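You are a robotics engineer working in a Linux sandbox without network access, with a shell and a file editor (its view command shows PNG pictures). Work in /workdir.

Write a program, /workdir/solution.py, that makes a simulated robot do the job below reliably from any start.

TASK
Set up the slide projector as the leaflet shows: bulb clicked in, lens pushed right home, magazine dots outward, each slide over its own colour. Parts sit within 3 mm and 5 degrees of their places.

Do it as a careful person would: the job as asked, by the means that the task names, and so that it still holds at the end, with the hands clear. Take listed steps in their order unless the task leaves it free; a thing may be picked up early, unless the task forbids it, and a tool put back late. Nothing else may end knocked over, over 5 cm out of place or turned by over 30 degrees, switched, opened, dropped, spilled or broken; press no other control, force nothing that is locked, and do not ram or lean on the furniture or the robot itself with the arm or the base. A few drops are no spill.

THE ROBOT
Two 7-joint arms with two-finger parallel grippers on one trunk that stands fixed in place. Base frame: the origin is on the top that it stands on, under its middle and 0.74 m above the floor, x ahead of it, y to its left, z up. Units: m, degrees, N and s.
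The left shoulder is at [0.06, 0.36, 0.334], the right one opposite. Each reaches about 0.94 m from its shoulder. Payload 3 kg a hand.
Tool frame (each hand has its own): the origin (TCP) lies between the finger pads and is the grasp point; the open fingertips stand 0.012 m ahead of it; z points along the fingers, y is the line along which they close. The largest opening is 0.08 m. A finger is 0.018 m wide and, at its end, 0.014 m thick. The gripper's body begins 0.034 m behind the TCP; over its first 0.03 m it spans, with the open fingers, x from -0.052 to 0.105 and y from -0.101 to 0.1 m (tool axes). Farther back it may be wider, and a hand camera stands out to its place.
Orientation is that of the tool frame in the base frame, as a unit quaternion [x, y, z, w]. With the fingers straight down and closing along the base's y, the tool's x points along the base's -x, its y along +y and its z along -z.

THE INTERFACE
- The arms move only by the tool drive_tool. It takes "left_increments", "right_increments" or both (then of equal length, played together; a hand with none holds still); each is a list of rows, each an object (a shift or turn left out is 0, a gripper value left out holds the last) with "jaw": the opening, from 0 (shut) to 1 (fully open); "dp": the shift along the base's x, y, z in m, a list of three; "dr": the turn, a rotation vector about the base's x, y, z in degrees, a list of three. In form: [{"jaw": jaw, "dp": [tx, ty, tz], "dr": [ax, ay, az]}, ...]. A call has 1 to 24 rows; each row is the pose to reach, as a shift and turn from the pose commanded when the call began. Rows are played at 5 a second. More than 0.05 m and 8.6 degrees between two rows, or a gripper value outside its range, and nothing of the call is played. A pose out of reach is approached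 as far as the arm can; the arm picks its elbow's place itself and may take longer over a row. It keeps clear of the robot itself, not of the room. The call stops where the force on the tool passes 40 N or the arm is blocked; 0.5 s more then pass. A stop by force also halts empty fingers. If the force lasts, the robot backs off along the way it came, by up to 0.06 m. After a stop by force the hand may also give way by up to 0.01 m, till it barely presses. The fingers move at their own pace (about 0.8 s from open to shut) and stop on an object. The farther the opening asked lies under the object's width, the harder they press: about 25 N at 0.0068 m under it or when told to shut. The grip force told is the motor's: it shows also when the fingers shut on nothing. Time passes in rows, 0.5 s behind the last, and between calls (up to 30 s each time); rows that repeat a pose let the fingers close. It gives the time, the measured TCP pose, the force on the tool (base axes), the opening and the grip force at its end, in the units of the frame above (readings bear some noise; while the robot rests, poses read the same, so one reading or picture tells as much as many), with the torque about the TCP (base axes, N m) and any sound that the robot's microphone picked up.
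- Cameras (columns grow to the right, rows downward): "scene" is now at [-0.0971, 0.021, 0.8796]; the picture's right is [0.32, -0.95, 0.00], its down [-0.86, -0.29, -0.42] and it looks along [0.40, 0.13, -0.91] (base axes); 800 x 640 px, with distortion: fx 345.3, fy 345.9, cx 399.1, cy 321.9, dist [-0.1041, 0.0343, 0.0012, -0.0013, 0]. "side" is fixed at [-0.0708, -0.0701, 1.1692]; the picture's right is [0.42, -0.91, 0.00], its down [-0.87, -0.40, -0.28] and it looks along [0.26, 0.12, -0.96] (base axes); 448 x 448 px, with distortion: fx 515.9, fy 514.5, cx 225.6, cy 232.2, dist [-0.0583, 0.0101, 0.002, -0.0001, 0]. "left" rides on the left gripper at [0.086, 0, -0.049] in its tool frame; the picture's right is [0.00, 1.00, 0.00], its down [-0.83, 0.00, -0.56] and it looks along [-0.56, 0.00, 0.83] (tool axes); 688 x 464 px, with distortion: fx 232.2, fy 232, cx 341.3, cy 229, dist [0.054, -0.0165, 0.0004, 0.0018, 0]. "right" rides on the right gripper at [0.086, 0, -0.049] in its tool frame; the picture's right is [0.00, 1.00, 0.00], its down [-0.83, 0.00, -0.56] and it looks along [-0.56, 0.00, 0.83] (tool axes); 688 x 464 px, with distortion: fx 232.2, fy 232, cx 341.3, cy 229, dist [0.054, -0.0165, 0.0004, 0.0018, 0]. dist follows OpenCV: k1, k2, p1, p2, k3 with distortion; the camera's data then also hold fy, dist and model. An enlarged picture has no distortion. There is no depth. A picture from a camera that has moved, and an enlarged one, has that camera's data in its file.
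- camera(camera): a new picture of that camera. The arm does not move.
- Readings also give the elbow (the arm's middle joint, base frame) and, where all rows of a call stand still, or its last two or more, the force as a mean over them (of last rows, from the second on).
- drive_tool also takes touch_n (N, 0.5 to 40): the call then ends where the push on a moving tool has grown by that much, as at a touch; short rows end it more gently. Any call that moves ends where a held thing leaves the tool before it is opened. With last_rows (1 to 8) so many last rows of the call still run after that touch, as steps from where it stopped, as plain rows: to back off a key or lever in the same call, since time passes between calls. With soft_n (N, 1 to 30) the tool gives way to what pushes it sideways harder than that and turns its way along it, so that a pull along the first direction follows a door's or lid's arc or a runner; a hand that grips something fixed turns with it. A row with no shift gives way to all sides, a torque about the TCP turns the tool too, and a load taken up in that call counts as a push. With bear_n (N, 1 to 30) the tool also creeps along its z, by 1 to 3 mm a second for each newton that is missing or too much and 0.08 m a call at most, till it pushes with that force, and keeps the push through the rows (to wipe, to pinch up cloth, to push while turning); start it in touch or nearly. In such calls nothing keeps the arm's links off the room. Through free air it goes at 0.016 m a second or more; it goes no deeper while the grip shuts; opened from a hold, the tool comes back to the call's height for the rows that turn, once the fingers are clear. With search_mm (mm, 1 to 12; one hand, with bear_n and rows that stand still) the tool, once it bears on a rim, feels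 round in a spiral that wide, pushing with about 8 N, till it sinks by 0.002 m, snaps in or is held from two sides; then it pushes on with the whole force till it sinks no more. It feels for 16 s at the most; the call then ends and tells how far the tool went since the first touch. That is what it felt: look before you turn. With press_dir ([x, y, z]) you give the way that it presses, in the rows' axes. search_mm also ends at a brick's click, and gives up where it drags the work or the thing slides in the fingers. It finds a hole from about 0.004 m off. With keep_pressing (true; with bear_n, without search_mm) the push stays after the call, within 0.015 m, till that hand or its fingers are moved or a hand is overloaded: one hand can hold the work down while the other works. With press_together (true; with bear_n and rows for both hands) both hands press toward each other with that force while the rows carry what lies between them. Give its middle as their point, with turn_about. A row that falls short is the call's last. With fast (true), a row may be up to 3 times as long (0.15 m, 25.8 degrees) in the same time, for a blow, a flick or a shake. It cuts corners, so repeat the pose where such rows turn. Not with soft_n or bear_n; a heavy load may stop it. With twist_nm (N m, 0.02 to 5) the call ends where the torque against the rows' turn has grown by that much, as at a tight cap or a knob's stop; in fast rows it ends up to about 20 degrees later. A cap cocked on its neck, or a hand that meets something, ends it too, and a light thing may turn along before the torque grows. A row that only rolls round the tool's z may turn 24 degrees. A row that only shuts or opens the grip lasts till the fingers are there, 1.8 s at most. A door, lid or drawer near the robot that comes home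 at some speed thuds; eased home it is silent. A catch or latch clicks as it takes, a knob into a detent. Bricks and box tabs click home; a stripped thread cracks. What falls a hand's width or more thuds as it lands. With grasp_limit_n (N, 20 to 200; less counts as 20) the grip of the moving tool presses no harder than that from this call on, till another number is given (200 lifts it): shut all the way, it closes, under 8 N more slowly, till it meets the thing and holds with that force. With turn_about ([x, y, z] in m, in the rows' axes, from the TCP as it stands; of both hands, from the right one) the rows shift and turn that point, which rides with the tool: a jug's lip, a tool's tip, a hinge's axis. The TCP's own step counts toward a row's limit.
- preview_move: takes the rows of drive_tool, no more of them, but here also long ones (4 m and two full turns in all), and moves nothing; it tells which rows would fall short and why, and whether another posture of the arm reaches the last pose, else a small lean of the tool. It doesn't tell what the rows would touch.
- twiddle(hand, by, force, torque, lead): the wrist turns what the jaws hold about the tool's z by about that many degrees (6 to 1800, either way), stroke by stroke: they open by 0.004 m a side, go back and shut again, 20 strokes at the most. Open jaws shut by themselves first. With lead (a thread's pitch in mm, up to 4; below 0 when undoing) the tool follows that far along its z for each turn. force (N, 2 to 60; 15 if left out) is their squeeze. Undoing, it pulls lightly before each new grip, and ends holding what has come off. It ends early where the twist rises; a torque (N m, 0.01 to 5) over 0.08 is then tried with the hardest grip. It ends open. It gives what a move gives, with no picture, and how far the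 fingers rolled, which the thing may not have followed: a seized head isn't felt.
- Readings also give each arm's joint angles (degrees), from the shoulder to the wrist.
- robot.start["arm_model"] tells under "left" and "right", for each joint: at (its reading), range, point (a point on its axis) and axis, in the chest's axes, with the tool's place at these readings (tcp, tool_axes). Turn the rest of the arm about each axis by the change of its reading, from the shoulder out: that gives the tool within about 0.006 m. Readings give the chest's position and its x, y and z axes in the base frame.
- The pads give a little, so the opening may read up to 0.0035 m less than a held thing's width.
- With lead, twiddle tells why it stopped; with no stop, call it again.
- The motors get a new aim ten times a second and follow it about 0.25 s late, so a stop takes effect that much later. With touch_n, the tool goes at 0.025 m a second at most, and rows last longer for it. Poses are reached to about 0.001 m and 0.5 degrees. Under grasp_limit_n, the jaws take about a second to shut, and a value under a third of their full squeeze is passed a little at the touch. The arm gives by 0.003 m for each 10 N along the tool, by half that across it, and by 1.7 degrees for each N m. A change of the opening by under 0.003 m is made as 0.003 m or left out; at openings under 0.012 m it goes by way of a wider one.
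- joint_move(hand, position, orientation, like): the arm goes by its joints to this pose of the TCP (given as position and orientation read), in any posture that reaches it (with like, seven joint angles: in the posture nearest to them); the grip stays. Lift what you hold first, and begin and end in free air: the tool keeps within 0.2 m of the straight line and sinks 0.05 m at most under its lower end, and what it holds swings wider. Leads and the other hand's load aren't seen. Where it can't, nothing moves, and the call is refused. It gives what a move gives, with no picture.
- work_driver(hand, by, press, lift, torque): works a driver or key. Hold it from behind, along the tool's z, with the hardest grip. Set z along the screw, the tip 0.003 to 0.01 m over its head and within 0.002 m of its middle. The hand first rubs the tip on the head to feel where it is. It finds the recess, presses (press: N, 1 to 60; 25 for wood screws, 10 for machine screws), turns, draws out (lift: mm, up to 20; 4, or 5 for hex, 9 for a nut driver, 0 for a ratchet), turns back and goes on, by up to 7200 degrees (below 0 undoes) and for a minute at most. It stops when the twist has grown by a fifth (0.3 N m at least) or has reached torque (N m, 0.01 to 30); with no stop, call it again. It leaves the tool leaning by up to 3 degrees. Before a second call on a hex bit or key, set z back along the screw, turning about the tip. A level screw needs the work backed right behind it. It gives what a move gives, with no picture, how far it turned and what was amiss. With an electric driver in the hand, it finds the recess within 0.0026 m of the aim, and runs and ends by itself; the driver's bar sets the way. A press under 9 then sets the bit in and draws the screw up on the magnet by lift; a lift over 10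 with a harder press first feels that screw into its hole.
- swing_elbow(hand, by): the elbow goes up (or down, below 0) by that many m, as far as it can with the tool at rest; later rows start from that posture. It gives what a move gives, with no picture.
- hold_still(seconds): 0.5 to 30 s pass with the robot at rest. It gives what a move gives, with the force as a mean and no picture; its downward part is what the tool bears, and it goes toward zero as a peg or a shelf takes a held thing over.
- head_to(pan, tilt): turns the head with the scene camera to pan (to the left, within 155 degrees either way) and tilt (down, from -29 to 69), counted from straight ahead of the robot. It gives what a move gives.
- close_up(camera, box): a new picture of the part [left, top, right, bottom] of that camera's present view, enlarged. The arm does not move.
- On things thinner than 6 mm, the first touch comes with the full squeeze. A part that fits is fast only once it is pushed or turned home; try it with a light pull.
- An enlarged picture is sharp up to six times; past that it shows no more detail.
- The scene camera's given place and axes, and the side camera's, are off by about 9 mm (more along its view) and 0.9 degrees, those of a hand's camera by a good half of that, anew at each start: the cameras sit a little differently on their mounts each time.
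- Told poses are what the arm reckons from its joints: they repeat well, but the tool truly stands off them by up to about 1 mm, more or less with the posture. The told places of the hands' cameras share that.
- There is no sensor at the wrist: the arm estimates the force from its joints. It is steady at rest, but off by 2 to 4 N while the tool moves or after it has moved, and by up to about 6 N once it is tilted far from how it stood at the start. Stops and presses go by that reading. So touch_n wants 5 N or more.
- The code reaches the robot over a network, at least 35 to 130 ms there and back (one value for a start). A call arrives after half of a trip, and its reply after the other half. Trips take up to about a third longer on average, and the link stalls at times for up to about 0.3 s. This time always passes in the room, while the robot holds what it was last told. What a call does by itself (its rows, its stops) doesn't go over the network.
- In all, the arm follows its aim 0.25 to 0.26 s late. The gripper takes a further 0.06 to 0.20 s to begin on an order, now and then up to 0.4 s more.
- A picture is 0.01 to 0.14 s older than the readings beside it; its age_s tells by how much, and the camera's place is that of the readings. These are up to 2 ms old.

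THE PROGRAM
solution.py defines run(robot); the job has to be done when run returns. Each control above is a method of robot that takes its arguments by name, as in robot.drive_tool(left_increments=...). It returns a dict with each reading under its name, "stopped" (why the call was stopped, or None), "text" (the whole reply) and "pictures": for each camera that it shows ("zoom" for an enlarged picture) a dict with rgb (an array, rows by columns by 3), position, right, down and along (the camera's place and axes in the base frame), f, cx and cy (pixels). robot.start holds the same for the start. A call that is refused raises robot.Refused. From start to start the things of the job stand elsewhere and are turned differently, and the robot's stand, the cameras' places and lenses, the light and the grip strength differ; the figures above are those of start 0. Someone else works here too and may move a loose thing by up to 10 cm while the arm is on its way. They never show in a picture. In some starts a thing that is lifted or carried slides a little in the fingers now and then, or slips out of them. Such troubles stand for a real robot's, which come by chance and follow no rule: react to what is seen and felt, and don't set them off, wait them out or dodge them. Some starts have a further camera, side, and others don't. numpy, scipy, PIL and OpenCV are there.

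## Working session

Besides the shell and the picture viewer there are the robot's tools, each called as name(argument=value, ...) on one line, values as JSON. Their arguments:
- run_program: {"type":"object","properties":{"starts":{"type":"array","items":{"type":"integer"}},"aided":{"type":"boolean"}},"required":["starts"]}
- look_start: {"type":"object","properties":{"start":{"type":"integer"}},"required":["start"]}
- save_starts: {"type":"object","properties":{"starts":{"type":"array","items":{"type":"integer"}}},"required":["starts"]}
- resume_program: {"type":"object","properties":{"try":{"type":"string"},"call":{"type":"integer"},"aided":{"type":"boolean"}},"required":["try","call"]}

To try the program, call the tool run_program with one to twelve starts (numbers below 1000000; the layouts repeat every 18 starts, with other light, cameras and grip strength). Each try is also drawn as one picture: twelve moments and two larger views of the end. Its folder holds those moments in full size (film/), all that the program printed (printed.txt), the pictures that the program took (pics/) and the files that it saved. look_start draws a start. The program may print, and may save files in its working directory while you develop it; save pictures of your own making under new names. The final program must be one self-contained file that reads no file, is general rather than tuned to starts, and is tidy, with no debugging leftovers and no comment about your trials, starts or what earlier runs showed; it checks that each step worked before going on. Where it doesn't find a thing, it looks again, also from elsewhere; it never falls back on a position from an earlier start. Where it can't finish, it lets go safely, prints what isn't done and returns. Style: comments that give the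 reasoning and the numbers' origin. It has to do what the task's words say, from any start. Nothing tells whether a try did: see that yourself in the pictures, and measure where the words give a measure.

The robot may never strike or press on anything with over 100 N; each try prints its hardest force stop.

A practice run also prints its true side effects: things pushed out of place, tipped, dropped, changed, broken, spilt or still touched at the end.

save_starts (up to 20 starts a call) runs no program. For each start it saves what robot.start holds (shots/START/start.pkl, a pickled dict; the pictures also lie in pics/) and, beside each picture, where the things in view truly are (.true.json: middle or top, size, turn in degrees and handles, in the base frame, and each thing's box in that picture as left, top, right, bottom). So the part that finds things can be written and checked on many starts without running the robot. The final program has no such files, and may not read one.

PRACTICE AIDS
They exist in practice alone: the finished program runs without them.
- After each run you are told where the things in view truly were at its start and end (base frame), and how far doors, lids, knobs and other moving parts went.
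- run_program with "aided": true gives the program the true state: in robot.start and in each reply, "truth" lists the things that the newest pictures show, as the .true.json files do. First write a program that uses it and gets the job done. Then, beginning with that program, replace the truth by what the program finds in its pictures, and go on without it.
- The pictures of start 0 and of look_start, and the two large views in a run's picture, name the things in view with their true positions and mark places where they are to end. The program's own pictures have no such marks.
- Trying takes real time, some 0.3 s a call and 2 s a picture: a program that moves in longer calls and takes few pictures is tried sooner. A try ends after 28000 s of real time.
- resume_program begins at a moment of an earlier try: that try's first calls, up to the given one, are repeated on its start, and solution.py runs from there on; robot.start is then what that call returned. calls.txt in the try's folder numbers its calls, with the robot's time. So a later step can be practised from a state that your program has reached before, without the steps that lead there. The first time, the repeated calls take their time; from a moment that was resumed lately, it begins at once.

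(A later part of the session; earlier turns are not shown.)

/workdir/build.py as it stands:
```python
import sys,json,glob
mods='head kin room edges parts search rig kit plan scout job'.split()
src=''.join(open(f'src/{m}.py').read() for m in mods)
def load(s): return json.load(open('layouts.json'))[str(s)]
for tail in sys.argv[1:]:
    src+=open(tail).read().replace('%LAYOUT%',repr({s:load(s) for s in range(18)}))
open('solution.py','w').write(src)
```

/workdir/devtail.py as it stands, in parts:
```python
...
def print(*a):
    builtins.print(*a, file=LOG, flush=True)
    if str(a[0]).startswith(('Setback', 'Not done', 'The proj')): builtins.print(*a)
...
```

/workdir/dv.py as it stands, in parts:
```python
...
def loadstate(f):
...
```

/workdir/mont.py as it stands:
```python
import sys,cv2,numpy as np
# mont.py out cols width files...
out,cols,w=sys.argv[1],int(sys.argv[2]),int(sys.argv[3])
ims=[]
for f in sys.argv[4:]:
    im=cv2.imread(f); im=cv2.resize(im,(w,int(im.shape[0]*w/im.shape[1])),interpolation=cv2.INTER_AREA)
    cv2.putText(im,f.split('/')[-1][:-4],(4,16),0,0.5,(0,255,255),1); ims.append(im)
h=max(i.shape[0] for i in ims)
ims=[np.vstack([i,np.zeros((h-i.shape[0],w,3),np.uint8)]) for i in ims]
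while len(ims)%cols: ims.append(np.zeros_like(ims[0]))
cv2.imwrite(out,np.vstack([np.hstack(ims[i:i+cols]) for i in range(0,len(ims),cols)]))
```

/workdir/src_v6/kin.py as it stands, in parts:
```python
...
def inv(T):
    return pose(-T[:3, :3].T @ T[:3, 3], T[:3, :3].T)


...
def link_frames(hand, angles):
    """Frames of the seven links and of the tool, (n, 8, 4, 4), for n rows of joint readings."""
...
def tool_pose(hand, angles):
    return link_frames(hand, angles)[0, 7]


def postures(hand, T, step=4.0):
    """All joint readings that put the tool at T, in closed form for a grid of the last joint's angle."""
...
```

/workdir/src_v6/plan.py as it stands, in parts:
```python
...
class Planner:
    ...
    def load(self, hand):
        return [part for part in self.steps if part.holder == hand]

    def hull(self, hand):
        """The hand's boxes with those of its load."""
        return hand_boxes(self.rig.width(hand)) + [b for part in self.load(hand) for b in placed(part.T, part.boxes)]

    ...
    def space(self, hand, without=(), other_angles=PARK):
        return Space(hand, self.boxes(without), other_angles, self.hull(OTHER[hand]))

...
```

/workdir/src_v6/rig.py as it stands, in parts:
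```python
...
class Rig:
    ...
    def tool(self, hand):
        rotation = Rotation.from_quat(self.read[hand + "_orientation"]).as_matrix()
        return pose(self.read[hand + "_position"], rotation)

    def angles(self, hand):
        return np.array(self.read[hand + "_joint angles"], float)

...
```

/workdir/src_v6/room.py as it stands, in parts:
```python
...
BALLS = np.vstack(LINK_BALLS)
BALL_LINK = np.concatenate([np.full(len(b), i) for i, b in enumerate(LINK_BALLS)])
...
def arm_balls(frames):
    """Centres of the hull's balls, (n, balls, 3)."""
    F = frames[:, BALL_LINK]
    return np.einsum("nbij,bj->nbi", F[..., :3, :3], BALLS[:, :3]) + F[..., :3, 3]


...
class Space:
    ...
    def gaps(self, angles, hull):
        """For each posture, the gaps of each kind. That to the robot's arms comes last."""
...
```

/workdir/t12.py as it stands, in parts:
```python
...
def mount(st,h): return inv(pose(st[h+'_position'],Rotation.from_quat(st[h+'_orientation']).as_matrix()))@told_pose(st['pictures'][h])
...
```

```bash
cd /workdir && cat src/scout.py; cat dv.py
```

```text
# ---------------------------------------------------------------- getting about, and keeping track of the things
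Sighting = namedtuple("Sighting", "T found share")  # a fitted pose, the share of its edges found, the share in view
SIDES = np.array([Z] + [apply(turn("z", heading) @ turn("y", tilt), Z) for tilt in (25, 45, 62) for heading in range(0, 360, 36)])
COLUMNS = [part for foot in FOOT.values() for part in placed(pose(foot), [box(-60, 60, -60, 60, 0, 400)])]
# How far off a pose found by colours may be, and how far to seek edges: big things are placed less well by
# them, the lens may lie on its cradle or half off it, and what has fallen may lean on anything.
ROUGH = {"leaflet": ([0.015, 0.015, 0.001, 0.1, 0.1, 3], 0.03), "projector": ([0.006, 0.006, 0.001, 0.2, 0.2, 3], 0.014),
         "lens": ([0.006, 0.006, 0.004, 5, 5, 6], 0.01), "level": ([0.004, 0.004, 0.001, 0.5, 0.5, 6], 0.006),
         "fallen": ([0.005, 0.005, 0.01, 10, 10, 8], 0.01), "toppled": ([0.012, 0.012, 0.002, 2, 2, 10], 0.02)}
DECKS = (0.05, 0.078, 0.128)  # what falls on the projector may land on its base, the magazine or the cover


def moved_solids(T, solids):
    return [np.column_stack([n, planes[:, 3] - n @ T[:3, 3]]) for planes in solids for n in [planes[:, :3] @ T[:3, :3].T]]


def facing(shot, T):
    """From -1 to 1, how squarely a picture shows the front of a plate at T."""
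    return unit(shot.eye - T[:3, 3]) @ T[:3, 0]


def shows(part, sighting, rough=False):
    """Whether a fit is a true one. Chance does more with few edges; far off, fewer of the true ones are found."""
    least = max(part.least - 0.1, 0.33) if rough else part.least
    return sighting.share > 0.15 and sighting.found > least + 0.15 * (1 - sighting.share)


def evidence(shot, part, sighting):
    """How much speaks for a fit: the edges that it finds, less one and a half times those that it misses."""
    return max(sighting.found - 0.6, 0) * sighting.share * part.shape.seen_from(apply(inv(sighting.T), shot.eye))[-1].sum()


def worth(colours, look, sighting):
    """How well a fit suits a picture in its edges and in the colours of this shape."""
    match = colours.match(look, sighting.T[None])[0]
    return (match > 0.2) * (match * sighting.found) ** 2 * min(sighting.share, 0.75)


def worth_whole(colours, part, look, sighting):
    """The same among stances. A plate has to account for all of its colour thereabouts; else more edges tell more."""
    if isinstance(part, Plate):
        return worth(colours, look, sighting) * colours.explained(look.key[0], corners(placed(sighting.T, part.boxes))) ** 2
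    return worth(colours, look, sighting) * part.shape.seen_from(apply(inv(sighting.T), colours.shot.eye))[-1].mean()


class Scout(Planner):
    def __init__(self, rig):
        super().__init__(rig)
        self.misses = 0  # the looks in a row that were in vain

    def travel(self, hand, goal):
        rig = self.rig
        way = self.space(hand, (), rig.angles(OTHER[hand])).route(rig.angles(hand), goal, self.hull(hand))
        if way is None:
            raise Setback(f"the {hand} arm finds no way")
        for corner in way:
            rig.swing(hand, corner)

    def park(self, hand):
        if np.abs(self.rig.angles(hand) - PARK).max() > 15:
            self.travel(hand, PARK)

    def park_both(self):
        """One arm may have to make way for the other."""
        try:
            self.park("left")
        except Setback:
            self.park("right")
            self.park("left")
        self.park("right")

    def visit(self, hand, visit, opening=None):
        """Go to where a visit begins. It counts as a failure until it has been seen through."""
        rig = self.rig
        self.failures.append((hand, visit.poses[-1]))
        if opening and opening < rig.width(hand):
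            rig.jaws(hand, opening)
        self.travel(hand, visit.angles)
        if opening and opening > rig.width(hand) + 0.002:
            rig.jaws(hand, opening)
        if len(visit.poses) > 1 and not rig.can_reach(hand, visit.poses[1:]):
            raise Hitch(f"the {hand} arm would come too near the robot")

    def screens(self, here, part=None, within=0.3):
        """The solids of the other things about this point, which may hide a part there."""
        solids = [solid for other in self.known() if other is not part for T in [self.where(other)]
                  if np.linalg.norm(T[:3, 3] - here) < within for solid in moved_solids(T, other.shape.solids)]
        return solids + box_solids([self.racks[part]] if part in self.racks and part.level and part.holder is None else [])

    def measure(self, shot, part, spread, reach, axes=None, blur=0.00025, seeds=range(6)):
        """Fit a part to a picture. The search goes by chance and may end on the wrong edges, so the best try counts."""
        T = part.levelled(part.T) if part.level and part.holder is None else self.where(part)
        screens = self.screens(T[:3, 3], part)
        return max((Sighting(*fit(part.shape, T, [shot], spread, reach, screens, axes, blur, seed)) for seed in seeds),
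                   key=lambda sighting: sighting.found)

    def climb(self, shot, part, starts, spread, reach, blur, value, rounds, axes=None):
        """The fit of most value from several starts; the better ones are tried again and again from near by."""
        rng, before = np.random.default_rng(0), part.T

        def fitted(T):
            self.note(part, T, part.holder)
            sighting = self.measure(shot, part, spread, reach, axes, blur, rng.integers(1000, size=1))
            return value(sighting), sighting

        def jolted(T):
            about = pose(T[:3, 3]) if axes is None else axes
            return about @ twist(rng.normal(size=6) * np.append(spread[:3], np.radians(spread[3:]))) @ inv(about) @ T

        chains = [fitted(T) for T in starts]
        for _ in range(rounds):
            chains.sort(key=lambda chain: -chain[0])
            chains = [max(chain, fitted(jolted(chain[1].T)), key=lambda chain: chain[0])
                      for chain in chains[:len(chains) // 2 + 2] if chain[0] >= 0.25 * chains[0][0]]
        part.T = before
        return max(chains, key=lambda chain: chain[0], default=(0.0, Sighting(None, 0.0, 0.0)))

    def picture(self, camera, part, margin=0.0):
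        self.rig.rest()
        return self.rig.shot(camera, corners([(T, half + margin) for T, half in placed(self.where(part), part.boxes)]))

    def view(self, points, normal, distance, part=None):
        """Bring an empty hand to where its camera has a free view of these points, which face along the normal.

        The other arm makes way, unless it holds the part that is looked at.
        """
        target = points.mean(0)
        holder = part.holder if part and part.holder in OTHER else None
        robot = COLUMNS + (placed(self.rig.tool(holder), HAND_BOXES) if holder else [])
        screens = self.screens(target, part, 0.5) + box_solids(robot)
        slant = np.abs(SIDES @ self.where(part)[:3, 0]) if isinstance(part, Plate) else 1  # edge-on, a plate shows too little
        cameras = []
        for side in SIDES[(SIDES @ normal > 0.25) & (slant > 0.35)]:
            eye, right = target + distance * side, unit(np.cross(side, [0.01, 1, 0]))
            # After looks that were in vain, other sides get their chance.
            cost = 15 * hidden(points, eye, screens).mean() + 3 * (1 - side @ normal) + CHANCE.uniform(0, min(self.misses / 2, 2))
            camera = pose(eye, np.column_stack([right, np.cross(right, side), -side]))
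            cameras += [(cost, camera @ turn("z", roll)) for roll in range(0, 360, 45)]
        cameras = sorted(cameras, key=lambda entry: entry[0])[:140]
        hull = [(T, half + 0.015) for T, half in hand_boxes(0.08)]
        best = NOWHERE
        for hand in OTHER:
            if not self.load(hand):
                ways = [(cost, [camera @ inv(self.rig.mount[hand])], hand) for cost, camera in cameras]
                space = self.space(hand, (), self.rig.angles(holder) if holder else PARK)
                best = min(best, self.best_visit(space, ways, hull, best.cost), key=lambda visit: visit.cost)
        if best.poses is None:
            raise Setback("no hand gets a view")
        if not holder:
            self.park(OTHER[best.choice])
        self.visit(best.choice, best, 0.08)
        self.failures.pop()
        return best.choice

    def refine(self, hand, part):
        """Measure a thing with this hand's camera. Gives whether it is about where it was thought to be."""
        spread = ([0.001, 0.001, 0.001, 1.5, 1.5, 1.5] if part.holder and part.fast else
                  [0.006, 0.006, 0.0007, 0.3, 0.3, 4] if part.level else
                  [0.002, 0.002, 0.002, 2, 2, 2] if part.sure else [0.005, 0.005, 0.006, 5, 5, 5])
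        shot = self.picture(hand, part, 0.012)
        sighting = self.measure(shot, part, spread, 0.012)

        def near(starts, spread, reach, rounds):
            return self.climb(shot, part, starts, spread, reach, 0.00025, lambda sighting: sighting.found, rounds)[1]

        if sighting.share and sighting.found < part.least + 0.15:
            # So wide a search may end on the wrong one of two edges that lie close together.
            closer = near([sighting.T] * 4, np.divide(spread, 3), 0.004, 4)
            sighting = closer if closer.found > sighting.found + 0.1 else sighting
        if part.holder is None and not part.level:
            twins = [near([sighting.T @ twin] * 3, [0.002, 0.002, 0.002, 2, 2, 2], 0.005, 0) for twin in part.twins]
            sighting = max([sighting, *twins], key=lambda sighting: evidence(shot, part, sighting))
            # A picture tells depth and tilt least well. What seems to lie nearly flat on the table does so.
            for flat in [part.levelled(sighting.T, index) for index in range(1, len(part.stances))]:
                if np.all(np.less(apart(flat, sighting.T), (0.006, 6))):
                    held = near([flat] * 3, [0.003, 0.003, 0.0001, 0.1, 0.1, 2], 0.005, 2)
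                    sighting = held if held.found > sighting.found - 0.1 else sighting
        good = shows(part, sighting) and not (isinstance(part, Plate) and self.mistaken(Colours(shot), part, sighting.T))
        if good:
            self.note(part, sighting.T, part.holder)
            part.sure = True
        self.misses = 0 if good else self.misses + 1
        return good

    def mistaken(self, colours, plate, T):
        """Whether the plate that shows at T is clearly another one; their edges are alike."""
        match = {other: colours.match(other.shape, T[None])[0] for other in self.steps
                 if isinstance(other, Plate) and other.home is plate.home}
        return max(match.values()) > max(2 * match[plate], 0.2)

    def find(self, hand, part):
        """Measure a thing that this hand looks at. If it isn't there, look round: it may have been moved."""
        # A fallen plate may be turned any way, which its colours tell better than its edges.
        fallen = isinstance(part, Plate) and part.holder is None and not (part.level or part.sure)
        if not fallen and self.refine(hand, part):
            return
        before = self.where(part)
        place, last = before[:3, 3], before if part.sure or part.level or part.last is None else part.last
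        for reach in (0.035, 0.13) if fallen else (0.13,):
            part.last, part.holder, part.T, part.sure = before, None, None, False
            colours = Colours(self.rig.shot(hand, place + SIGNS * [reach + 0.02, reach + 0.02, 0.03]))
            if self.recognise(part, colours, np.clip([place[:2] - reach, place[:2] + reach], *self.area)):
                if part.name.endswith("slide") and not part.level:
                    self.find_top(colours.shot, part)
                if self.refine(hand, part):
                    return
        part.last = last  # a guess that didn't hold tells nothing of where it may be
        part.decoys.append(place)
        raise Setback(f"the {part.name} isn't where it was")

    def inspect(self, part):
        """Measure a thing with a hand that is free: from above, and a plate toward its face."""
        T = self.where(part)
        points = corners(placed(T, part.boxes))
        face = T[:3, 0] * (1 if T[2, 0] > 0 else -1) * isinstance(part, Plate)
        hand = self.view(points[points[:, 2] >= np.median(points[:, 2])] + 0.002 * Z, unit(Z + face),
                         0.17 + np.ptp(points, axis=0).max() / 2, part)
        self.find(hand, part)

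    def find_top(self, shot, slide):
        """A slide's picture is wider than high, with a sun in its upper half. A fallen slide is to stand like the others."""
        y, z = np.meshgrid(*[np.arange(-21.75, 22, 0.5)] * 2)
        T = self.where(slide)
        points = apply(T, np.dstack([np.full_like(y, 1.5 * np.sign(facing(shot, T))), y, z]) / 1000)
        if abs(facing(shot, T)) < 0.2 or shot.sees(points.reshape(-1, 3), self.screens(T[:3, 3], slide)).mean() < 0.85:
            return
        face = shot.sample(shot.channels, shot.project(points))
        unlike = np.linalg.norm(face - np.median(face[np.maximum(abs(y), abs(z)) > 19], 0), axis=-1)
        # Of the four strips at this distance from the middle, those above and below the picture show the mount's colour.
        strips = [unlike[(abs(way * a - np.mean(WINDOW)) < 1.5) & (abs(b) < 9)].mean()
                  for a, b in ((y, z), (z, y)) for way in (1, -1)]
        if np.argmin(strips) < 2:
            slide.T, y, z = slide.T @ turn("x", 90), z, -y
        window = (abs(y) < WINDOW[0] - 1) & (abs(z) < WINDOW[1] - 1)
        # The sun, 4 mm across, is the one spot that is brighter and warmer than all that lies round it.
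        light = ndimage.gaussian_filter(face @ [1, 0.5, 0], 1)
        ring = abs(np.hypot(*np.mgrid[-7:8, -7:8]) - 6.5) < 0.5
        spot = light - ndimage.maximum_filter(np.where(window, light, light.min()), footprint=ring)
        if z[window][np.argmax(spot[window])] < 0:
            slide.T = slide.T @ turn("x", 180)

    def places(self, stances, area):
        """Each stance with the area in which to seek it, on the table and on top of the projector."""
        places, projector = [(stance, area) for stance in stances], self.kit["projector"]
        if projector.T is not None:
            deck = corners(placed(projector.T, projector.boxes))[:, :2]
            places += [(shift(z=level) @ stance, (np.maximum(deck.min(0), area[0]), np.minimum(deck.max(0), area[1])))
                       for stance in stances for level in DECKS]
        return places

    def mates(self, part):
        """Slides, and glasses, stand face to face in their racks: the poses of those that share this one's rack."""
        return [other.T for other in self.known() if isinstance(part, Plate) and isinstance(other, Plate)
                and other.holder is None and other.level and other.home is part.home]

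    def seek_standing(self, part, colours, area):
        """The best fit in a thing's usual stance, or None if it is no true one."""
        mates = self.mates(part)

        def in_row(sighting):
            return any((np.abs(apply(inv(T), sighting.T[:3, 3])) < [0.16, 0.012, 0.01]).all() for T in mates)

        self.blot_out(colours, self.known())
        guesses = colours.candidates(part.shape, part.stances[0], area)
        for mate in mates:
            beside = np.array([mate @ mm(k * part.pitch) for k in (-1, 1)])
            guesses += zip(colours.match(part.shape, beside), beside)
        part.level = part.name != "lens"
        value, best = self.climb(colours.shot, part, part.likeliest(guesses, 6), *ROUGH.get(part.name, ROUGH["level"]), 0.0006,
                                 lambda sighting: worth(colours, part.shape, sighting) * (3 if in_row(sighting) else 1), 5)
        # Standing in line with its mates makes up for faint edges, such as those of the condenser, which mirrors the wood.
        good = value > 0 and best.share > (0.6 if part.home else 0.15) and shows(
            part, best._replace(found=best.found + 0.06 * in_row(best)), rough=True)
        return best if good else None

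    def seek_fallen(self, part, colours, area, look):
        """The best fit in any stance, on top of another thing too, by the colours of this shape: (worth, sighting)."""
        shot, plate, (boxes, halves) = colours.shot, isinstance(part, Plate), stacked(part.boxes)
        # It has to rest on something, and can't lie beside the table, in it, or right through a plate.
        table = [box(-1000, 1000, -1000, 1000, -100, 0)]
        plates = [other for other in self.known() if isinstance(other, Plate)]
        ground = stacked(table + self.boxes())
        thin = stacked(table + [placed(self.where(other), other.boxes)[0] for other in plates])

        def value(sighting):
            merit, front = worth_whole(colours, part, look, sighting), abs(facing(shot, sighting.T))
            if plate and front < 0.15:
                return 0.0  # any two lines would pass for a plate that is seen edge-on
            if self.inset(sighting.T[:3, 3]) < -0.02:
                return 0.0
            if plate and front > 0.6 and not self.mistaken(colours, part, sighting.T):
                # From the front, its edges suffice.
                merit = max(merit, (sighting.found * min(sighting.share / 0.8, 1) - 0.55) / 2)
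            there, doubt = (sighting.T @ boxes)[None], 0.005 + 0.015 * apart(shot.pose, sighting.T)[0] ** 2  # of the depth
            return merit * (box_gap(there, halves, *ground)[0] < doubt + 0.002 and box_gap(there, halves, *thin)[0] > -doubt)

        alike = ("leaflet",) if look is part.shape else ("leaflet", "projector")  # these share its colours
        self.blot_out(colours, plates + [other for other in self.known() if other.name in alike])
        guesses = part.likeliest([guess for place in self.places(part.stances + part.leans, area)
                                  for guess in colours.candidates(look, *place)], 16)
        flat = []
        if plate:
            guesses += [part.last @ turn("x", swing) for swing in (0, 20, -20, 45)]
            flat = part.likeliest([guess for place in self.places(part.stances[1:], area)
                                   for guess in colours.outlines(look, *place)], 4)
        if part.name.endswith("slide"):
            guesses += [T @ turn("x", 90) for T in guesses]  # the colours don't tell which way its window lies
        if part.home in self.known():
            guesses += [self.where(part.home) @ part.seat @ jam for jam in part.jams]
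        part.level, rough = False, ROUGH["fallen" if look is part.shape else "toppled"]
        return max(self.climb(shot, part, flat, *ROUGH["level"], 0.0005, value, 2),
                   self.climb(shot, part, flat * 2 + guesses, *rough, 0.0005, value, 12), key=lambda chain: chain[0])

    def recognise(self, part, colours, area):
        """Whether a missing thing shows in a picture; it gets the pose in which it shows best."""
        best, level = self.seek_standing(part, colours, area), part.name != "lens"
        # What has been seen before may have fallen since. So many poses need a closer fit.
        bar = 1.3 * worth_whole(colours, part, part.shape, best) if best else 0
        for look in part.looks if part.home and part.last is not None else ():
            value, other = self.seek_fallen(part, colours, area, look)
            if value > bar and shows(part, other) and other.share > 0.4:
                bar, best, level = value, other, False
        if best:
            self.settle(part, best.T, level)
        return best is not None

    def blot_out(self, colours, parts):
        colours.uncover()
        for part in parts:
            colours.cover(placed(self.where(part), part.boxes), 0.008 if part.name == "leaflet" else 0.002)

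    def search(self, shot):
        """Look in a picture for the things that are missing."""
        colours = Colours(shot)
        if self.table is None:
            self.area = colours.table()
            self.table = ((GRID[..., :2] > self.area[0]) & (GRID[..., :2] < self.area[1])).all(-1)
            self.walls = room_boxes(*self.area)
        for part in self.kit.values():
            if part.T is None:
                self.recognise(part, colours, self.area)
        # Where bare wood shows from near enough, nothing is likely to lie.
        self.blot_out(colours, self.known())
        points = GRID.reshape(-1, 3)
        clear = shot.sees(points) & (np.linalg.norm(points - shot.eye, axis=1) < shot.f / 600)
        plain = shot.sample(cv2.blur(np.float32(colours.plain()), (21, 21)), shot.project(GRID)) * clear.reshape(self.table.shape)
        self.doubt *= np.where(plain > 0.7, 0.1, 1)
        return plain > 0.99

    def settle(self, part, T, level):
        """Note where a thing was found. Of the poses that look alike, keep that nearest to how it stood before."""
        part.level = level and part.grip is None  # what has been dropped may only seem to stand as usual
        if isinstance(part, Plate) and part.level:
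            self.racks[part] = placed(shift(z=-T[2, 3]) @ T, [box(-23, 23, -30, 30, 0, 20)])[0]
        before = turn("z", -90) if part.last is None else part.last
        part.T = min((T @ same for same in part.alike), key=lambda T: apart(T, before)[1])

    def lose(self, part):
        part.last, part.holder, part.T, part.sure = self.where(part), None, None, False

    def confirm(self, shot, part):
        """See from the head whether a thing is still there. What a hand has measured is truer, so that is kept."""
        spread, reach = ROUGH["leaflet" if part.name == "leaflet" else "level"]
        sighting = self.measure(shot, part, spread, reach, blur=0.0006, seeds=range(3))
        distance, angle = apart(sighting.T, self.where(part))
        if sighting.share < (0.15 if part.name == "projector" else 0.55) or (
                shows(part, sighting, rough=True) and distance < reach + 0.002 and angle < 8):
            return
        if part.holder is None:
            self.lose(part)
        else:
            part.sure = False

    def survey(self):
        """See where all the things are: from the head, and then with the hands where it can't see."""
        self.park_both()
        shot = self.rig.overview()
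        for part in self.kit.values():
            if part in self.known() and part.holder not in OTHER:
                self.confirm(shot, part)
        self.doubt[:] = 1
        self.unseen = []
        plain = self.search(shot)
        roomy = ndimage.distance_transform_edt(plain & self.table) * CELL >= 0.06
        self.bare = GRID[roomy & ndimage.binary_erosion(self.table, iterations=5)][:, :2]
        for count in range(12):
            # The lamp block is only in the way, and may stay unfound.
            missing = [part for part in self.kit.values() if part.T is None and (count < 2 or part.name != "lamp block")]
            if not missing:
                return
            self.look_out(missing[0])
        for part in missing:
            part.decoys = []
        if any(part.T is None for part in missing):
            raise Setback(f"the {missing[0].name} isn't to be seen")

    def look_out(self, part):
        """Take a hand's camera to where this thing most likely is.

        That is where no bare wood was seen, and near where it was, near its mates, or else near the projector.
        """
        def near(T, width):
            return np.exp(-(np.linalg.norm(GRID[..., :2] - T[:2, 3], axis=-1) / width) ** 2)

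        frames, halves = stacked(self.boxes() + FRAME_BOXES + COLUMNS)
        taken = ball_box_gap((GRID + [0, 0, 0.014]).reshape(-1, 1, 3), np.zeros(1), frames[None], halves) < 0.005
        projector = self.kit["projector"].T
        likely = 0.02 * near(shift(0.25) if projector is None else projector, 0.4) + sum(near(T, 0.06) for T in self.mates(part))
        if part.last is not None:
            likely = likely / 3 + near(part.last, 0.13)
        weight = self.doubt * self.table * likely * np.where(taken.reshape(likely.shape), 0.3 * (part.last is not None), 1)
        centre = GRID[np.unravel_index(np.argmax(ndimage.gaussian_filter(weight, 2.5)), weight.shape)]
        about = np.linalg.norm(GRID - centre, axis=-1) < 0.11
        points = GRID[about & (weight >= 0.3 * weight[about].max())] + [0, 0, 0.03]
        self.doubt[about] *= 0.3
        # Keep above whatever hasn't been found.
        tallest = max(corners(other.boxes)[:, 2].max() + 0.03 for other in self.kit.values() if other.T is None)
        self.unseen = [box(0, 900, -800, 800, 0, tallest * 1000)]
        try:
            hand = self.view(points, Z, 0.2 + tallest)
            shot = self.rig.shot(hand, points.mean(0) + SIGNS * [0.13, 0.13, 0])
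        except Setback:
            return
        finally:
            self.unseen = []
        self.search(shot)
        self.misses = self.misses + 1 if part.T is None else 0
from dev import *
import dev; everything(); from dev import *
exec(open('devtail.py').read().split('_measure = ')[0].replace("LOG = open('log.txt', 'w')","LOG=sys.stdout").replace('def print','def _print'))
LAY=json.load(open('layouts.json'))
def truths(d,start):
    tr=dict(truth_pose(t,t.get('azimuth',0)) for t in LAY[str(start%18)].values())
    tr.update(dict(truth_pose(t) for t in d.get('truth') or [] if 'yaw' in t and NAMES.get(t['name'],t['name'])!='bulb')); return tr
def loadstate(f):
    d=pickle.load(open(f,'rb')); rig=Rig.__new__(Rig); rig.read,rig.mount,rig.head=d['read'],d['mount'],d['head']; rig.rested=True
    J=Job(rig)
    for n,q in d['parts'].items():
        p=J.kit[n]
        for k in 'T level sure fast last decoys seat'.split(): setattr(p,k,q[k])
        p.holder=J.kit.get(q['holder'],q['holder'])
        if q['grip']: p.grip=(p.grips+p.spare+[Grip(*q['grip'])])[q['gi']]
    J.walls,J.bare,J.failures,J.area,J.table=d['walls'],d['bare'],d['failures'],d['area'],d['table']; J.racks={J.kit[n]:b for n,b in d['racks'].items()}
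    J.doubt=d.get('doubt',J.doubt*0.1)
    return J
def gi(p,g): return ([x is g for x in p.grips+p.spare]+[True]).index(True)
```

```bash
cd /workdir && cat > t80.py <<'EOF'
from dv import *
np.set_printoptions(precision=3, suppress=True, linewidth=200)
J=loadstate('runs/061_start510/s096.pkl'); rig=J.rig
L,R=rig.angles('left'),rig.angles('right')
print('left',L,'right',R)
print(rig.tool('left')[:3,3], rig.tool('right')[:3,3])
sp=J.space('left',(),R)
print(sp.gaps(L[None],J.hull('left')).T)
print(rig.read['text'])
d=pickle.load(open('runs/061_start510/f096_red_slide.pkl','rb'))
print(d['pose']@inv(rig.mount['left']))
T=d['pose']@inv(rig.mount['left'])
P=postures('left',T,1.0)
n=len(BALLS[BALL_LINK<4]); b=d['balls'][:n,:3]
e=np.abs(arm_balls(link_frames('left',P))[:,:n]-b).max((1,2)); q0=P[e.argmin()]; print('start',q0,e.min())
goal=L-np.array([24,37,15,-26,7,22,-2]); print('goal',goal)
for s in np.linspace(0,1,11):
    q=q0+(goal-q0)*s; print(round(s,1), q.round(), sp.gaps(q[None],J.hull('left')).T, tool_pose('left',q)[:3,3])
EOF
OMP_NUM_THREADS=1 python3 t80.py; grep -n " 70[0-9]\.\| 71[0-9]\.\| 69[0-9]\." runs/061_start510/calls.txt
```

```text
left [ 50.1   5.9  -3.9  60.  -15.  103.4 -27.5] right [ 40.6  -6.6   4.8 150.3 -95.3  32.6  40. ]
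[ 0.482 -0.002  0.692] [ 0.42 -0.05  0.22]
[[0.299 0.088 0.06  0.43  0.664 0.06 ]]
time: 739.1
left_position: [0.4823, -0.002, 0.6922]
left_orientation: [0.559, 0.814, 0.11, 0.112]
left_force: [1.0, 1.0, -1.6]
left_wrist_torque: [-0.25, 0.1, -0.03]
left_width: 0.0798
left_grip_force: 0.1
left_joint angles: [50.1, 5.9, -3.9, 60.0, -15.0, 103.4, -27.5]
left_elbow: [0.1381, 0.276, 0.64]
right_position: [0.42, -0.0504, 0.2199]
right_orientation: [-0.64, 0.642, -0.297, 0.299]
right_force: [-1.9, 0.5, -1.1]
right_wrist_torque: [0.07, -0.07, -0.01]
right_width: 0.0023
right_grip_force: 40.8
right_joint angles: [40.6, -6.6, 4.8, 150.3, -95.3, 32.6, 40.0]
right_elbow: [0.09, -0.3252, 0.6568]
chest position: [0.0001, -0.0001, 0.3341]
chest axes: [[1.0, -0.0001, 0.0], [0.0001, 1.0, 0.0], [0.0, 0.0, 1.0]]
head pan, tilt: [0.0, 66.1]
stops so far: 1, the hardest at 46 N
[[ 0.235  0.907 -0.349  0.486]
 [ 0.83  -0.     0.558 -0.083]
 [ 0.506 -0.42  -0.753  0.285]
 [ 0.     0.     0.     1.   ]]
start [ 44.602  47.85    7.634  52.634 -11.291 120.63  -48.   ] 0.00160691809578406
goal [ 26.1 -31.1 -18.9  86.  -22.   81.4 -25.5]
0.0 [ 45.  48.   8.  53. -11. 121. -48.] [[ 0.124  0.495  0.057  0.34   0.249 -0.004]] [ 0.486 -0.083  0.285]
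0.1 [ 43.  40.   5.  56. -12. 117. -46.] [[0.15  0.432 0.06  0.393 0.318 0.025]] [ 0.521 -0.056  0.348]
0.2 [ 41.  32.   2.  59. -13. 113. -44.] [[0.143 0.368 0.06  0.451 0.39  0.06 ]] [ 0.551 -0.022  0.412]
0.3 [ 39.  24.  -0.  63. -15. 109. -41.] [[0.146 0.304 0.06  0.511 0.461 0.06 ]] [0.572 0.021 0.476]
0.4 [ 37.  16.  -3.  66. -16. 105. -39.] [[0.159 0.239 0.06  0.532 0.519 0.06 ]] [0.585 0.07  0.541]
0.5 [ 35.   8.  -6.  69. -17. 101. -37.] [[0.172 0.178 0.06  0.545 0.576 0.06 ]] [0.589 0.125 0.602]
0.6 [ 34.   0.  -8.  73. -18.  97. -34.] [[0.193 0.119 0.06  0.548 0.631 0.06 ]] [0.583 0.186 0.661]
0.7 [ 32.  -7. -11.  76. -19.  93. -32.] [[0.224 0.066 0.06  0.547 0.68  0.06 ]] [0.568 0.25  0.714]
0.8 [ 30. -15. -14.  79. -20.  89. -30.] [[0.263 0.02  0.06  0.546 0.724 0.06 ]] [0.542 0.316 0.76 ]
0.9 [ 28. -23. -16.  83. -21.  85. -28.] [[ 0.31  -0.019  0.06   0.545  0.762  0.06 ]] [0.508 0.383 0.799]
1.0 [ 26. -31. -19.  86. -22.  81. -26.] [[ 0.338 -0.05   0.06   0.547  0.793  0.06 ]] [0.466 0.449 0.83 ]
476:476 690.7 s drive_tool
477:477 693.0 s drive_tool
478:478 694.2 s hold_still
479:479 695.8 s joint_move
480:480 698.1 s joint_move
481:481 699.2 s joint_move
482:482 701.2 s joint_move
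483:483 703.2 s joint_move
484:484 705.9 s joint_move
485:485 707.5 s drive_tool
486:486 708.6 s hold_still
487:487 708.7 s close_up
488:488 711.6 s joint_move
489:489 712.5 s joint_move
490:490 713.7 s hold_still
491:491 715.9 s joint_move
492:492 718.0 s joint_move
```

```bash
cd /workdir && cat > solution.py <<'EOF'
def run(robot):
    s = robot.start
    print(s.get('text'))
    for cam in ('scene', 'side', 'right'):
        try: robot.camera(camera=cam)
        except Exception as e: print(e)
EOF
```

```text
(no output)
```

resume_program(try="060_start510", call=214, aided=true)

```text
start 510: the program ran to its end; ended at 312 s after 3 calls; force stops 1, the hardest at 40 N; side effects: projector lens is still touched; projector leaflet is still touched; picture: runs/062_start510/film.png
truly, at the start (base frame, m): slide projector middle [0.309, -0.217, 0.059], turned -93.0 degrees; condenser lens middle [0.18, 0.016, 0.03], turned -108.0 degrees; heat filter middle [0.167, -0.026, 0.03], turned -108.0 degrees; lamp house cover middle [0.373, 0.08, 0.048], turned 81.0 degrees; projection lens middle [0.5, -0.444, 0.023], turned 91.0 degrees; slide magazine middle [0.448, -0.571, 0.014], turned 59.0 degrees; red slide middle [0.271, -0.519, 0.029], turned -85.0 degrees; white slide middle [0.261, -0.412, 0.029], turned -85.0 degrees; blue slide middle [0.275, -0.555, 0.029], turned -85.0 degrees; yellow slide middle [0.265, -0.448, 0.029], turned -85.0 degrees; green slide middle [0.268, -0.483, 0.029], turned -85.0 degrees; projector bulb middle [0.111, 0.185, 0.014], turned -165.0 degrees; leaflet middle [0.611, -0.172, 0.133], turned -88.0 degrees; lens cradle middle [0.425, -0.425, 0.008], turned -90.0 degrees; slide rack middle [0.268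, -0.483, 0.009], turned -85.0 degrees
truly, at the end (base frame, m): slide projector middle [0.308, -0.217, 0.059], turned -92.0 degrees; lamp house cover middle [0.352, -0.164, 0.098], turned 87.0 degrees; projection lens middle [0.415, 0.037, 0.225], turned 137.0 degrees; slide magazine middle [0.448, -0.571, 0.014], turned 59.0 degrees; red slide middle [0.271, -0.519, 0.029], turned -85.0 degrees; white slide middle [0.261, -0.412, 0.029], turned -85.0 degrees; blue slide middle [0.275, -0.555, 0.029], turned -85.0 degrees; yellow slide middle [0.265, -0.448, 0.029], turned -85.0 degrees; green slide middle [0.268, -0.483, 0.029], turned -85.0 degrees; leaflet middle [0.408, 0.184, 0.133], turned -75.0 degrees; lamp block middle [0.26, 0.145, 0.01], turned -90.0 degrees; glass rack middle [0.173, -0.005, 0.01], turned -108.0 degrees
time: 311.4
left_position: [0.3744, 0.6849, 0.3269]
left_orientation: [0.121, 0.99, -0.047, 0.052]
left_force: [0.6, -0.4, -1.1]
left_wrist_torque: [0.06, -0.01, 0.16]
left_width: 0.0216
left_grip_force: 0.1
left_joint angles: [18.2, -33.8, -60.8, 135.5, -23.6, 64.2, -41.3]
left_elbow: [-0.0531, 0.473, 0.6191]
right_position: [0.425, 0.0301, 0.232]
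right_orientation: [0.935, -0.353, -0.033, -0.02]
right_force: [-2.5, 4.0, 0.4]
right_wrist_torque: [-0.49, -0.27, -0.01]
right_width: 0.0351
right_grip_force: 40.0
right_joint angles: [27.0, 5.1, 19.1, 128.7, 3.8, 46.0, -95.4]
right_elbow: [0.1421, -0.2881, 0.642]
chest position: [0.0002, -0.0001, 0.3341]
chest axes: [[1.0, 0.0, 0.0001], [0.0, 1.0, 0.0001], [-0.0001, -0.0001, 1.0]]
head pan, tilt: [0.0, 66.1]
stops so far: 1, the hardest at 40 N
stopped (right hand): the force on the tool passed its limit at 40 N (the readings are from after the stop); the commanded pose is now the measured one
```

resume_program(try="060_start510", call=213, aided=true)

```text
start 510: the program ran to its end; ended at 310 s after 3 calls; force stops 0; side effects: projector lens is still touched; picture: runs/063_start510/film.png
truly, at the start (base frame, m): slide projector middle [0.309, -0.217, 0.059], turned -93.0 degrees; condenser lens middle [0.18, 0.016, 0.03], turned -108.0 degrees; heat filter middle [0.167, -0.026, 0.03], turned -108.0 degrees; lamp house cover middle [0.373, 0.08, 0.048], turned 81.0 degrees; projection lens middle [0.5, -0.444, 0.023], turned 91.0 degrees; slide magazine middle [0.448, -0.571, 0.014], turned 59.0 degrees; red slide middle [0.271, -0.519, 0.029], turned -85.0 degrees; white slide middle [0.261, -0.412, 0.029], turned -85.0 degrees; blue slide middle [0.275, -0.555, 0.029], turned -85.0 degrees; yellow slide middle [0.265, -0.448, 0.029], turned -85.0 degrees; green slide middle [0.268, -0.483, 0.029], turned -85.0 degrees; projector bulb middle [0.111, 0.185, 0.014], turned -165.0 degrees; leaflet middle [0.611, -0.172, 0.133], turned -88.0 degrees; lens cradle middle [0.425, -0.425, 0.008], turned -90.0 degrees; slide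 rack middle [0.268, -0.483, 0.009], turned -85.0 degrees
truly, at the end (base frame, m): slide projector middle [0.309, -0.217, 0.059], turned -93.0 degrees; lamp house cover middle [0.353, -0.164, 0.098], turned 87.0 degrees; projection lens middle [0.557, -0.415, 0.262], turned 45.0 degrees; slide magazine middle [0.448, -0.571, 0.014], turned 59.0 degrees; red slide middle [0.271, -0.519, 0.029], turned -85.0 degrees; white slide middle [0.261, -0.412, 0.029], turned -85.0 degrees; blue slide middle [0.275, -0.555, 0.029], turned -85.0 degrees; yellow slide middle [0.265, -0.448, 0.029], turned -85.0 degrees; green slide middle [0.268, -0.483, 0.029], turned -85.0 degrees; lens cradle middle [0.425, -0.425, 0.008], turned -90.0 degrees; leaflet middle [0.582, -0.158, 0.133], turned -96.0 degrees; slide rack middle [0.268, -0.483, 0.009], turned -85.0 degrees
time: 309.8
left_position: [0.3752, 0.684, 0.3267]
left_orientation: [0.122, 0.99, -0.047, 0.051]
left_force: [-0.6, -1.8, -1.4]
left_wrist_torque: [0.16, -0.08, 0.16]
left_width: 0.0216
left_grip_force: 0.1
left_joint angles: [18.3, -33.7, -60.8, 135.5, -23.6, 64.1, -41.2]
left_elbow: [-0.0521, 0.473, 0.6191]
right_position: [0.5445, -0.4289, 0.2656]
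right_orientation: [-0.389, 0.904, 0.163, 0.065]
right_force: [-1.4, -0.2, -2.2]
right_wrist_torque: [0.17, -0.18, -0.06]
right_width: 0.0351
right_grip_force: 40.1
right_joint angles: [-2.0, -2.1, -11.9, 131.2, 22.4, 58.5, -73.5]
right_elbow: [0.1281, -0.3801, 0.653]
chest position: [0.0001, -0.0001, 0.3341]
chest axes: [[1.0, -0.0001, 0.0], [0.0001, 1.0, 0.0], [0.0, 0.0, 1.0]]
head pan, tilt: [0.0, 66.1]
```

```bash
cd /workdir && python3 build.py && ls runs/062_start510/pics runs/063_start510/pics && python3 mont.py v/a.png 3 620 runs/063_start510/pics/*[1-9]_scene.png runs/062_start510/pics/*[1-9]_scene.png runs/060_start510/film/05_257s.png runs/060_start510/film/06_328s.png runs/060_start510/film/11_1050s.png runs/060_start510/film/01_50s.png
```

```text
runs/062_start510/pics:
249_scene.json
249_scene.png
250_side.json
250_side.png
251_right.json
251_right.png

runs/063_start510/pics:
248_scene.json
248_scene.png
249_side.json
249_side.png
250_right.json
250_right.png
```

View /workdir/v/a.png

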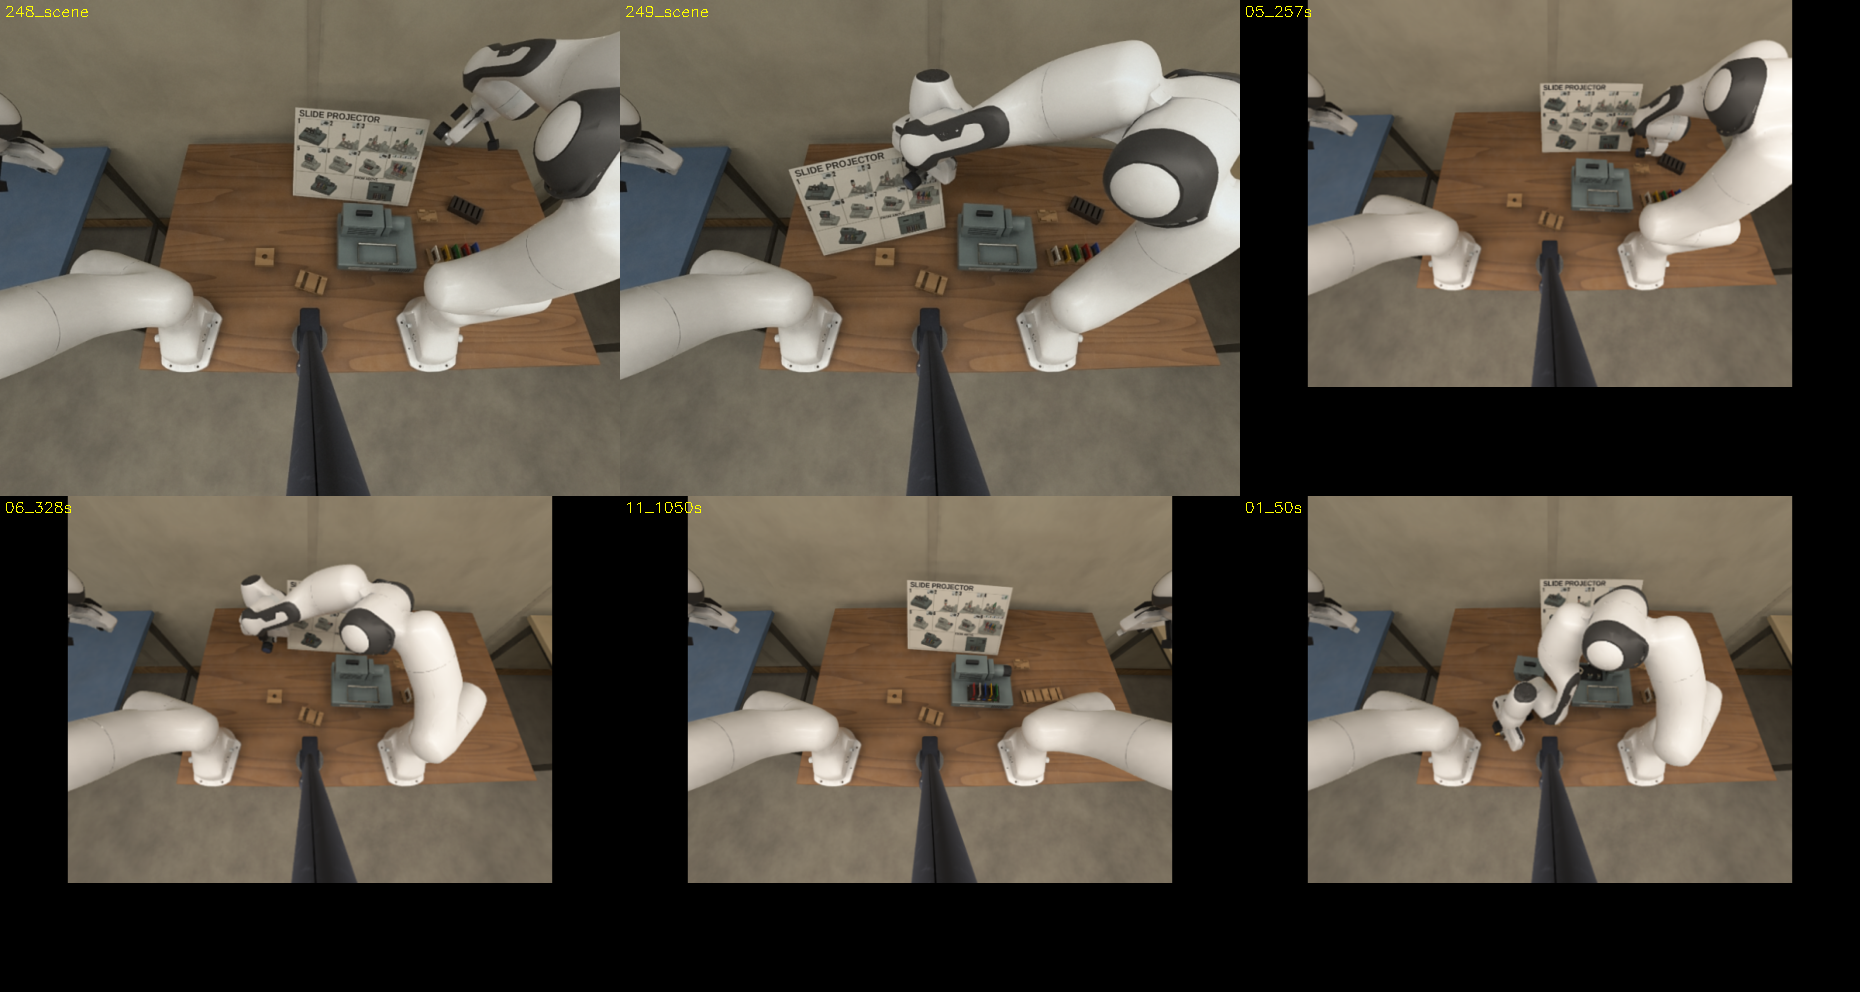

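```bash
cd /workdir && P=runs/060_start510/pics; python3 mont.py v/a.png 4 470 $P/017_zoom.png $P/221_zoom.png $P/255_zoom.png $P/762_zoom.png $P/209_zoom.png $P/210_zoom.png $P/228_zoom.png $P/237_zoom.png $P/238_zoom.png $P/244_zoom.png $P/245_zoom.png $P/257_zoom.png; sed -n 175,232p runs/060_start510/calls.txt | tr '\n' ';'
```

```text
175 253.2 s joint_move;176 255.3 s joint_move;177 255.4 s preview_move;178 256.5 s hold_still;179 256.6 s close_up;180 257.2 s close_up;181 258.1 s drive_tool;182 260.8 s drive_tool;183 262.5 s drive_tool;184 263.7 s hold_still;185 265.9 s joint_move;186 268.0 s joint_move;187 269.2 s hold_still;188 269.2 s close_up;189 269.3 s close_up;190 269.4 s close_up;191 269.4 s close_up;192 278.1 s joint_move;193 279.9 s joint_move;194 281.2 s drive_tool;195 282.4 s hold_still;196 282.4 s close_up;197 285.3 s drive_tool;198 287.1 s joint_move;199 288.8 s joint_move;200 290.5 s joint_move;201 291.7 s joint_move;202 291.7 s preview_move;203 292.9 s hold_still;204 292.9 s close_up;205 293.4 s close_up;206 294.4 s drive_tool;207 297.6 s drive_tool;208 299.0 s drive_tool;209 301.1 s drive_tool;210 302.3 s hold_still;211 302.3 s close_up;212 302.7 s close_up;213 310.3 s joint_move;214 311.6 s joint_move;215 313.4 s joint_move;216 314.6 s hold_still;217 316.9 s joint_move;218 318.1 s hold_still;219 318.1 s close_up;220 318.2 s close_up;221 318.3 s close_up;222 318.4 s close_up;223 320.6 s close_up;224 324.6 s joint_move;225 326.4 s joint_move;226 328.4 s joint_move;227 328.4 s preview_move;228 331.6 s drive_tool;229 333.9 s drive_tool;230 335.0 s drive_tool;231 337.0 s drive_tool;232 338.1 s hold_still;
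```

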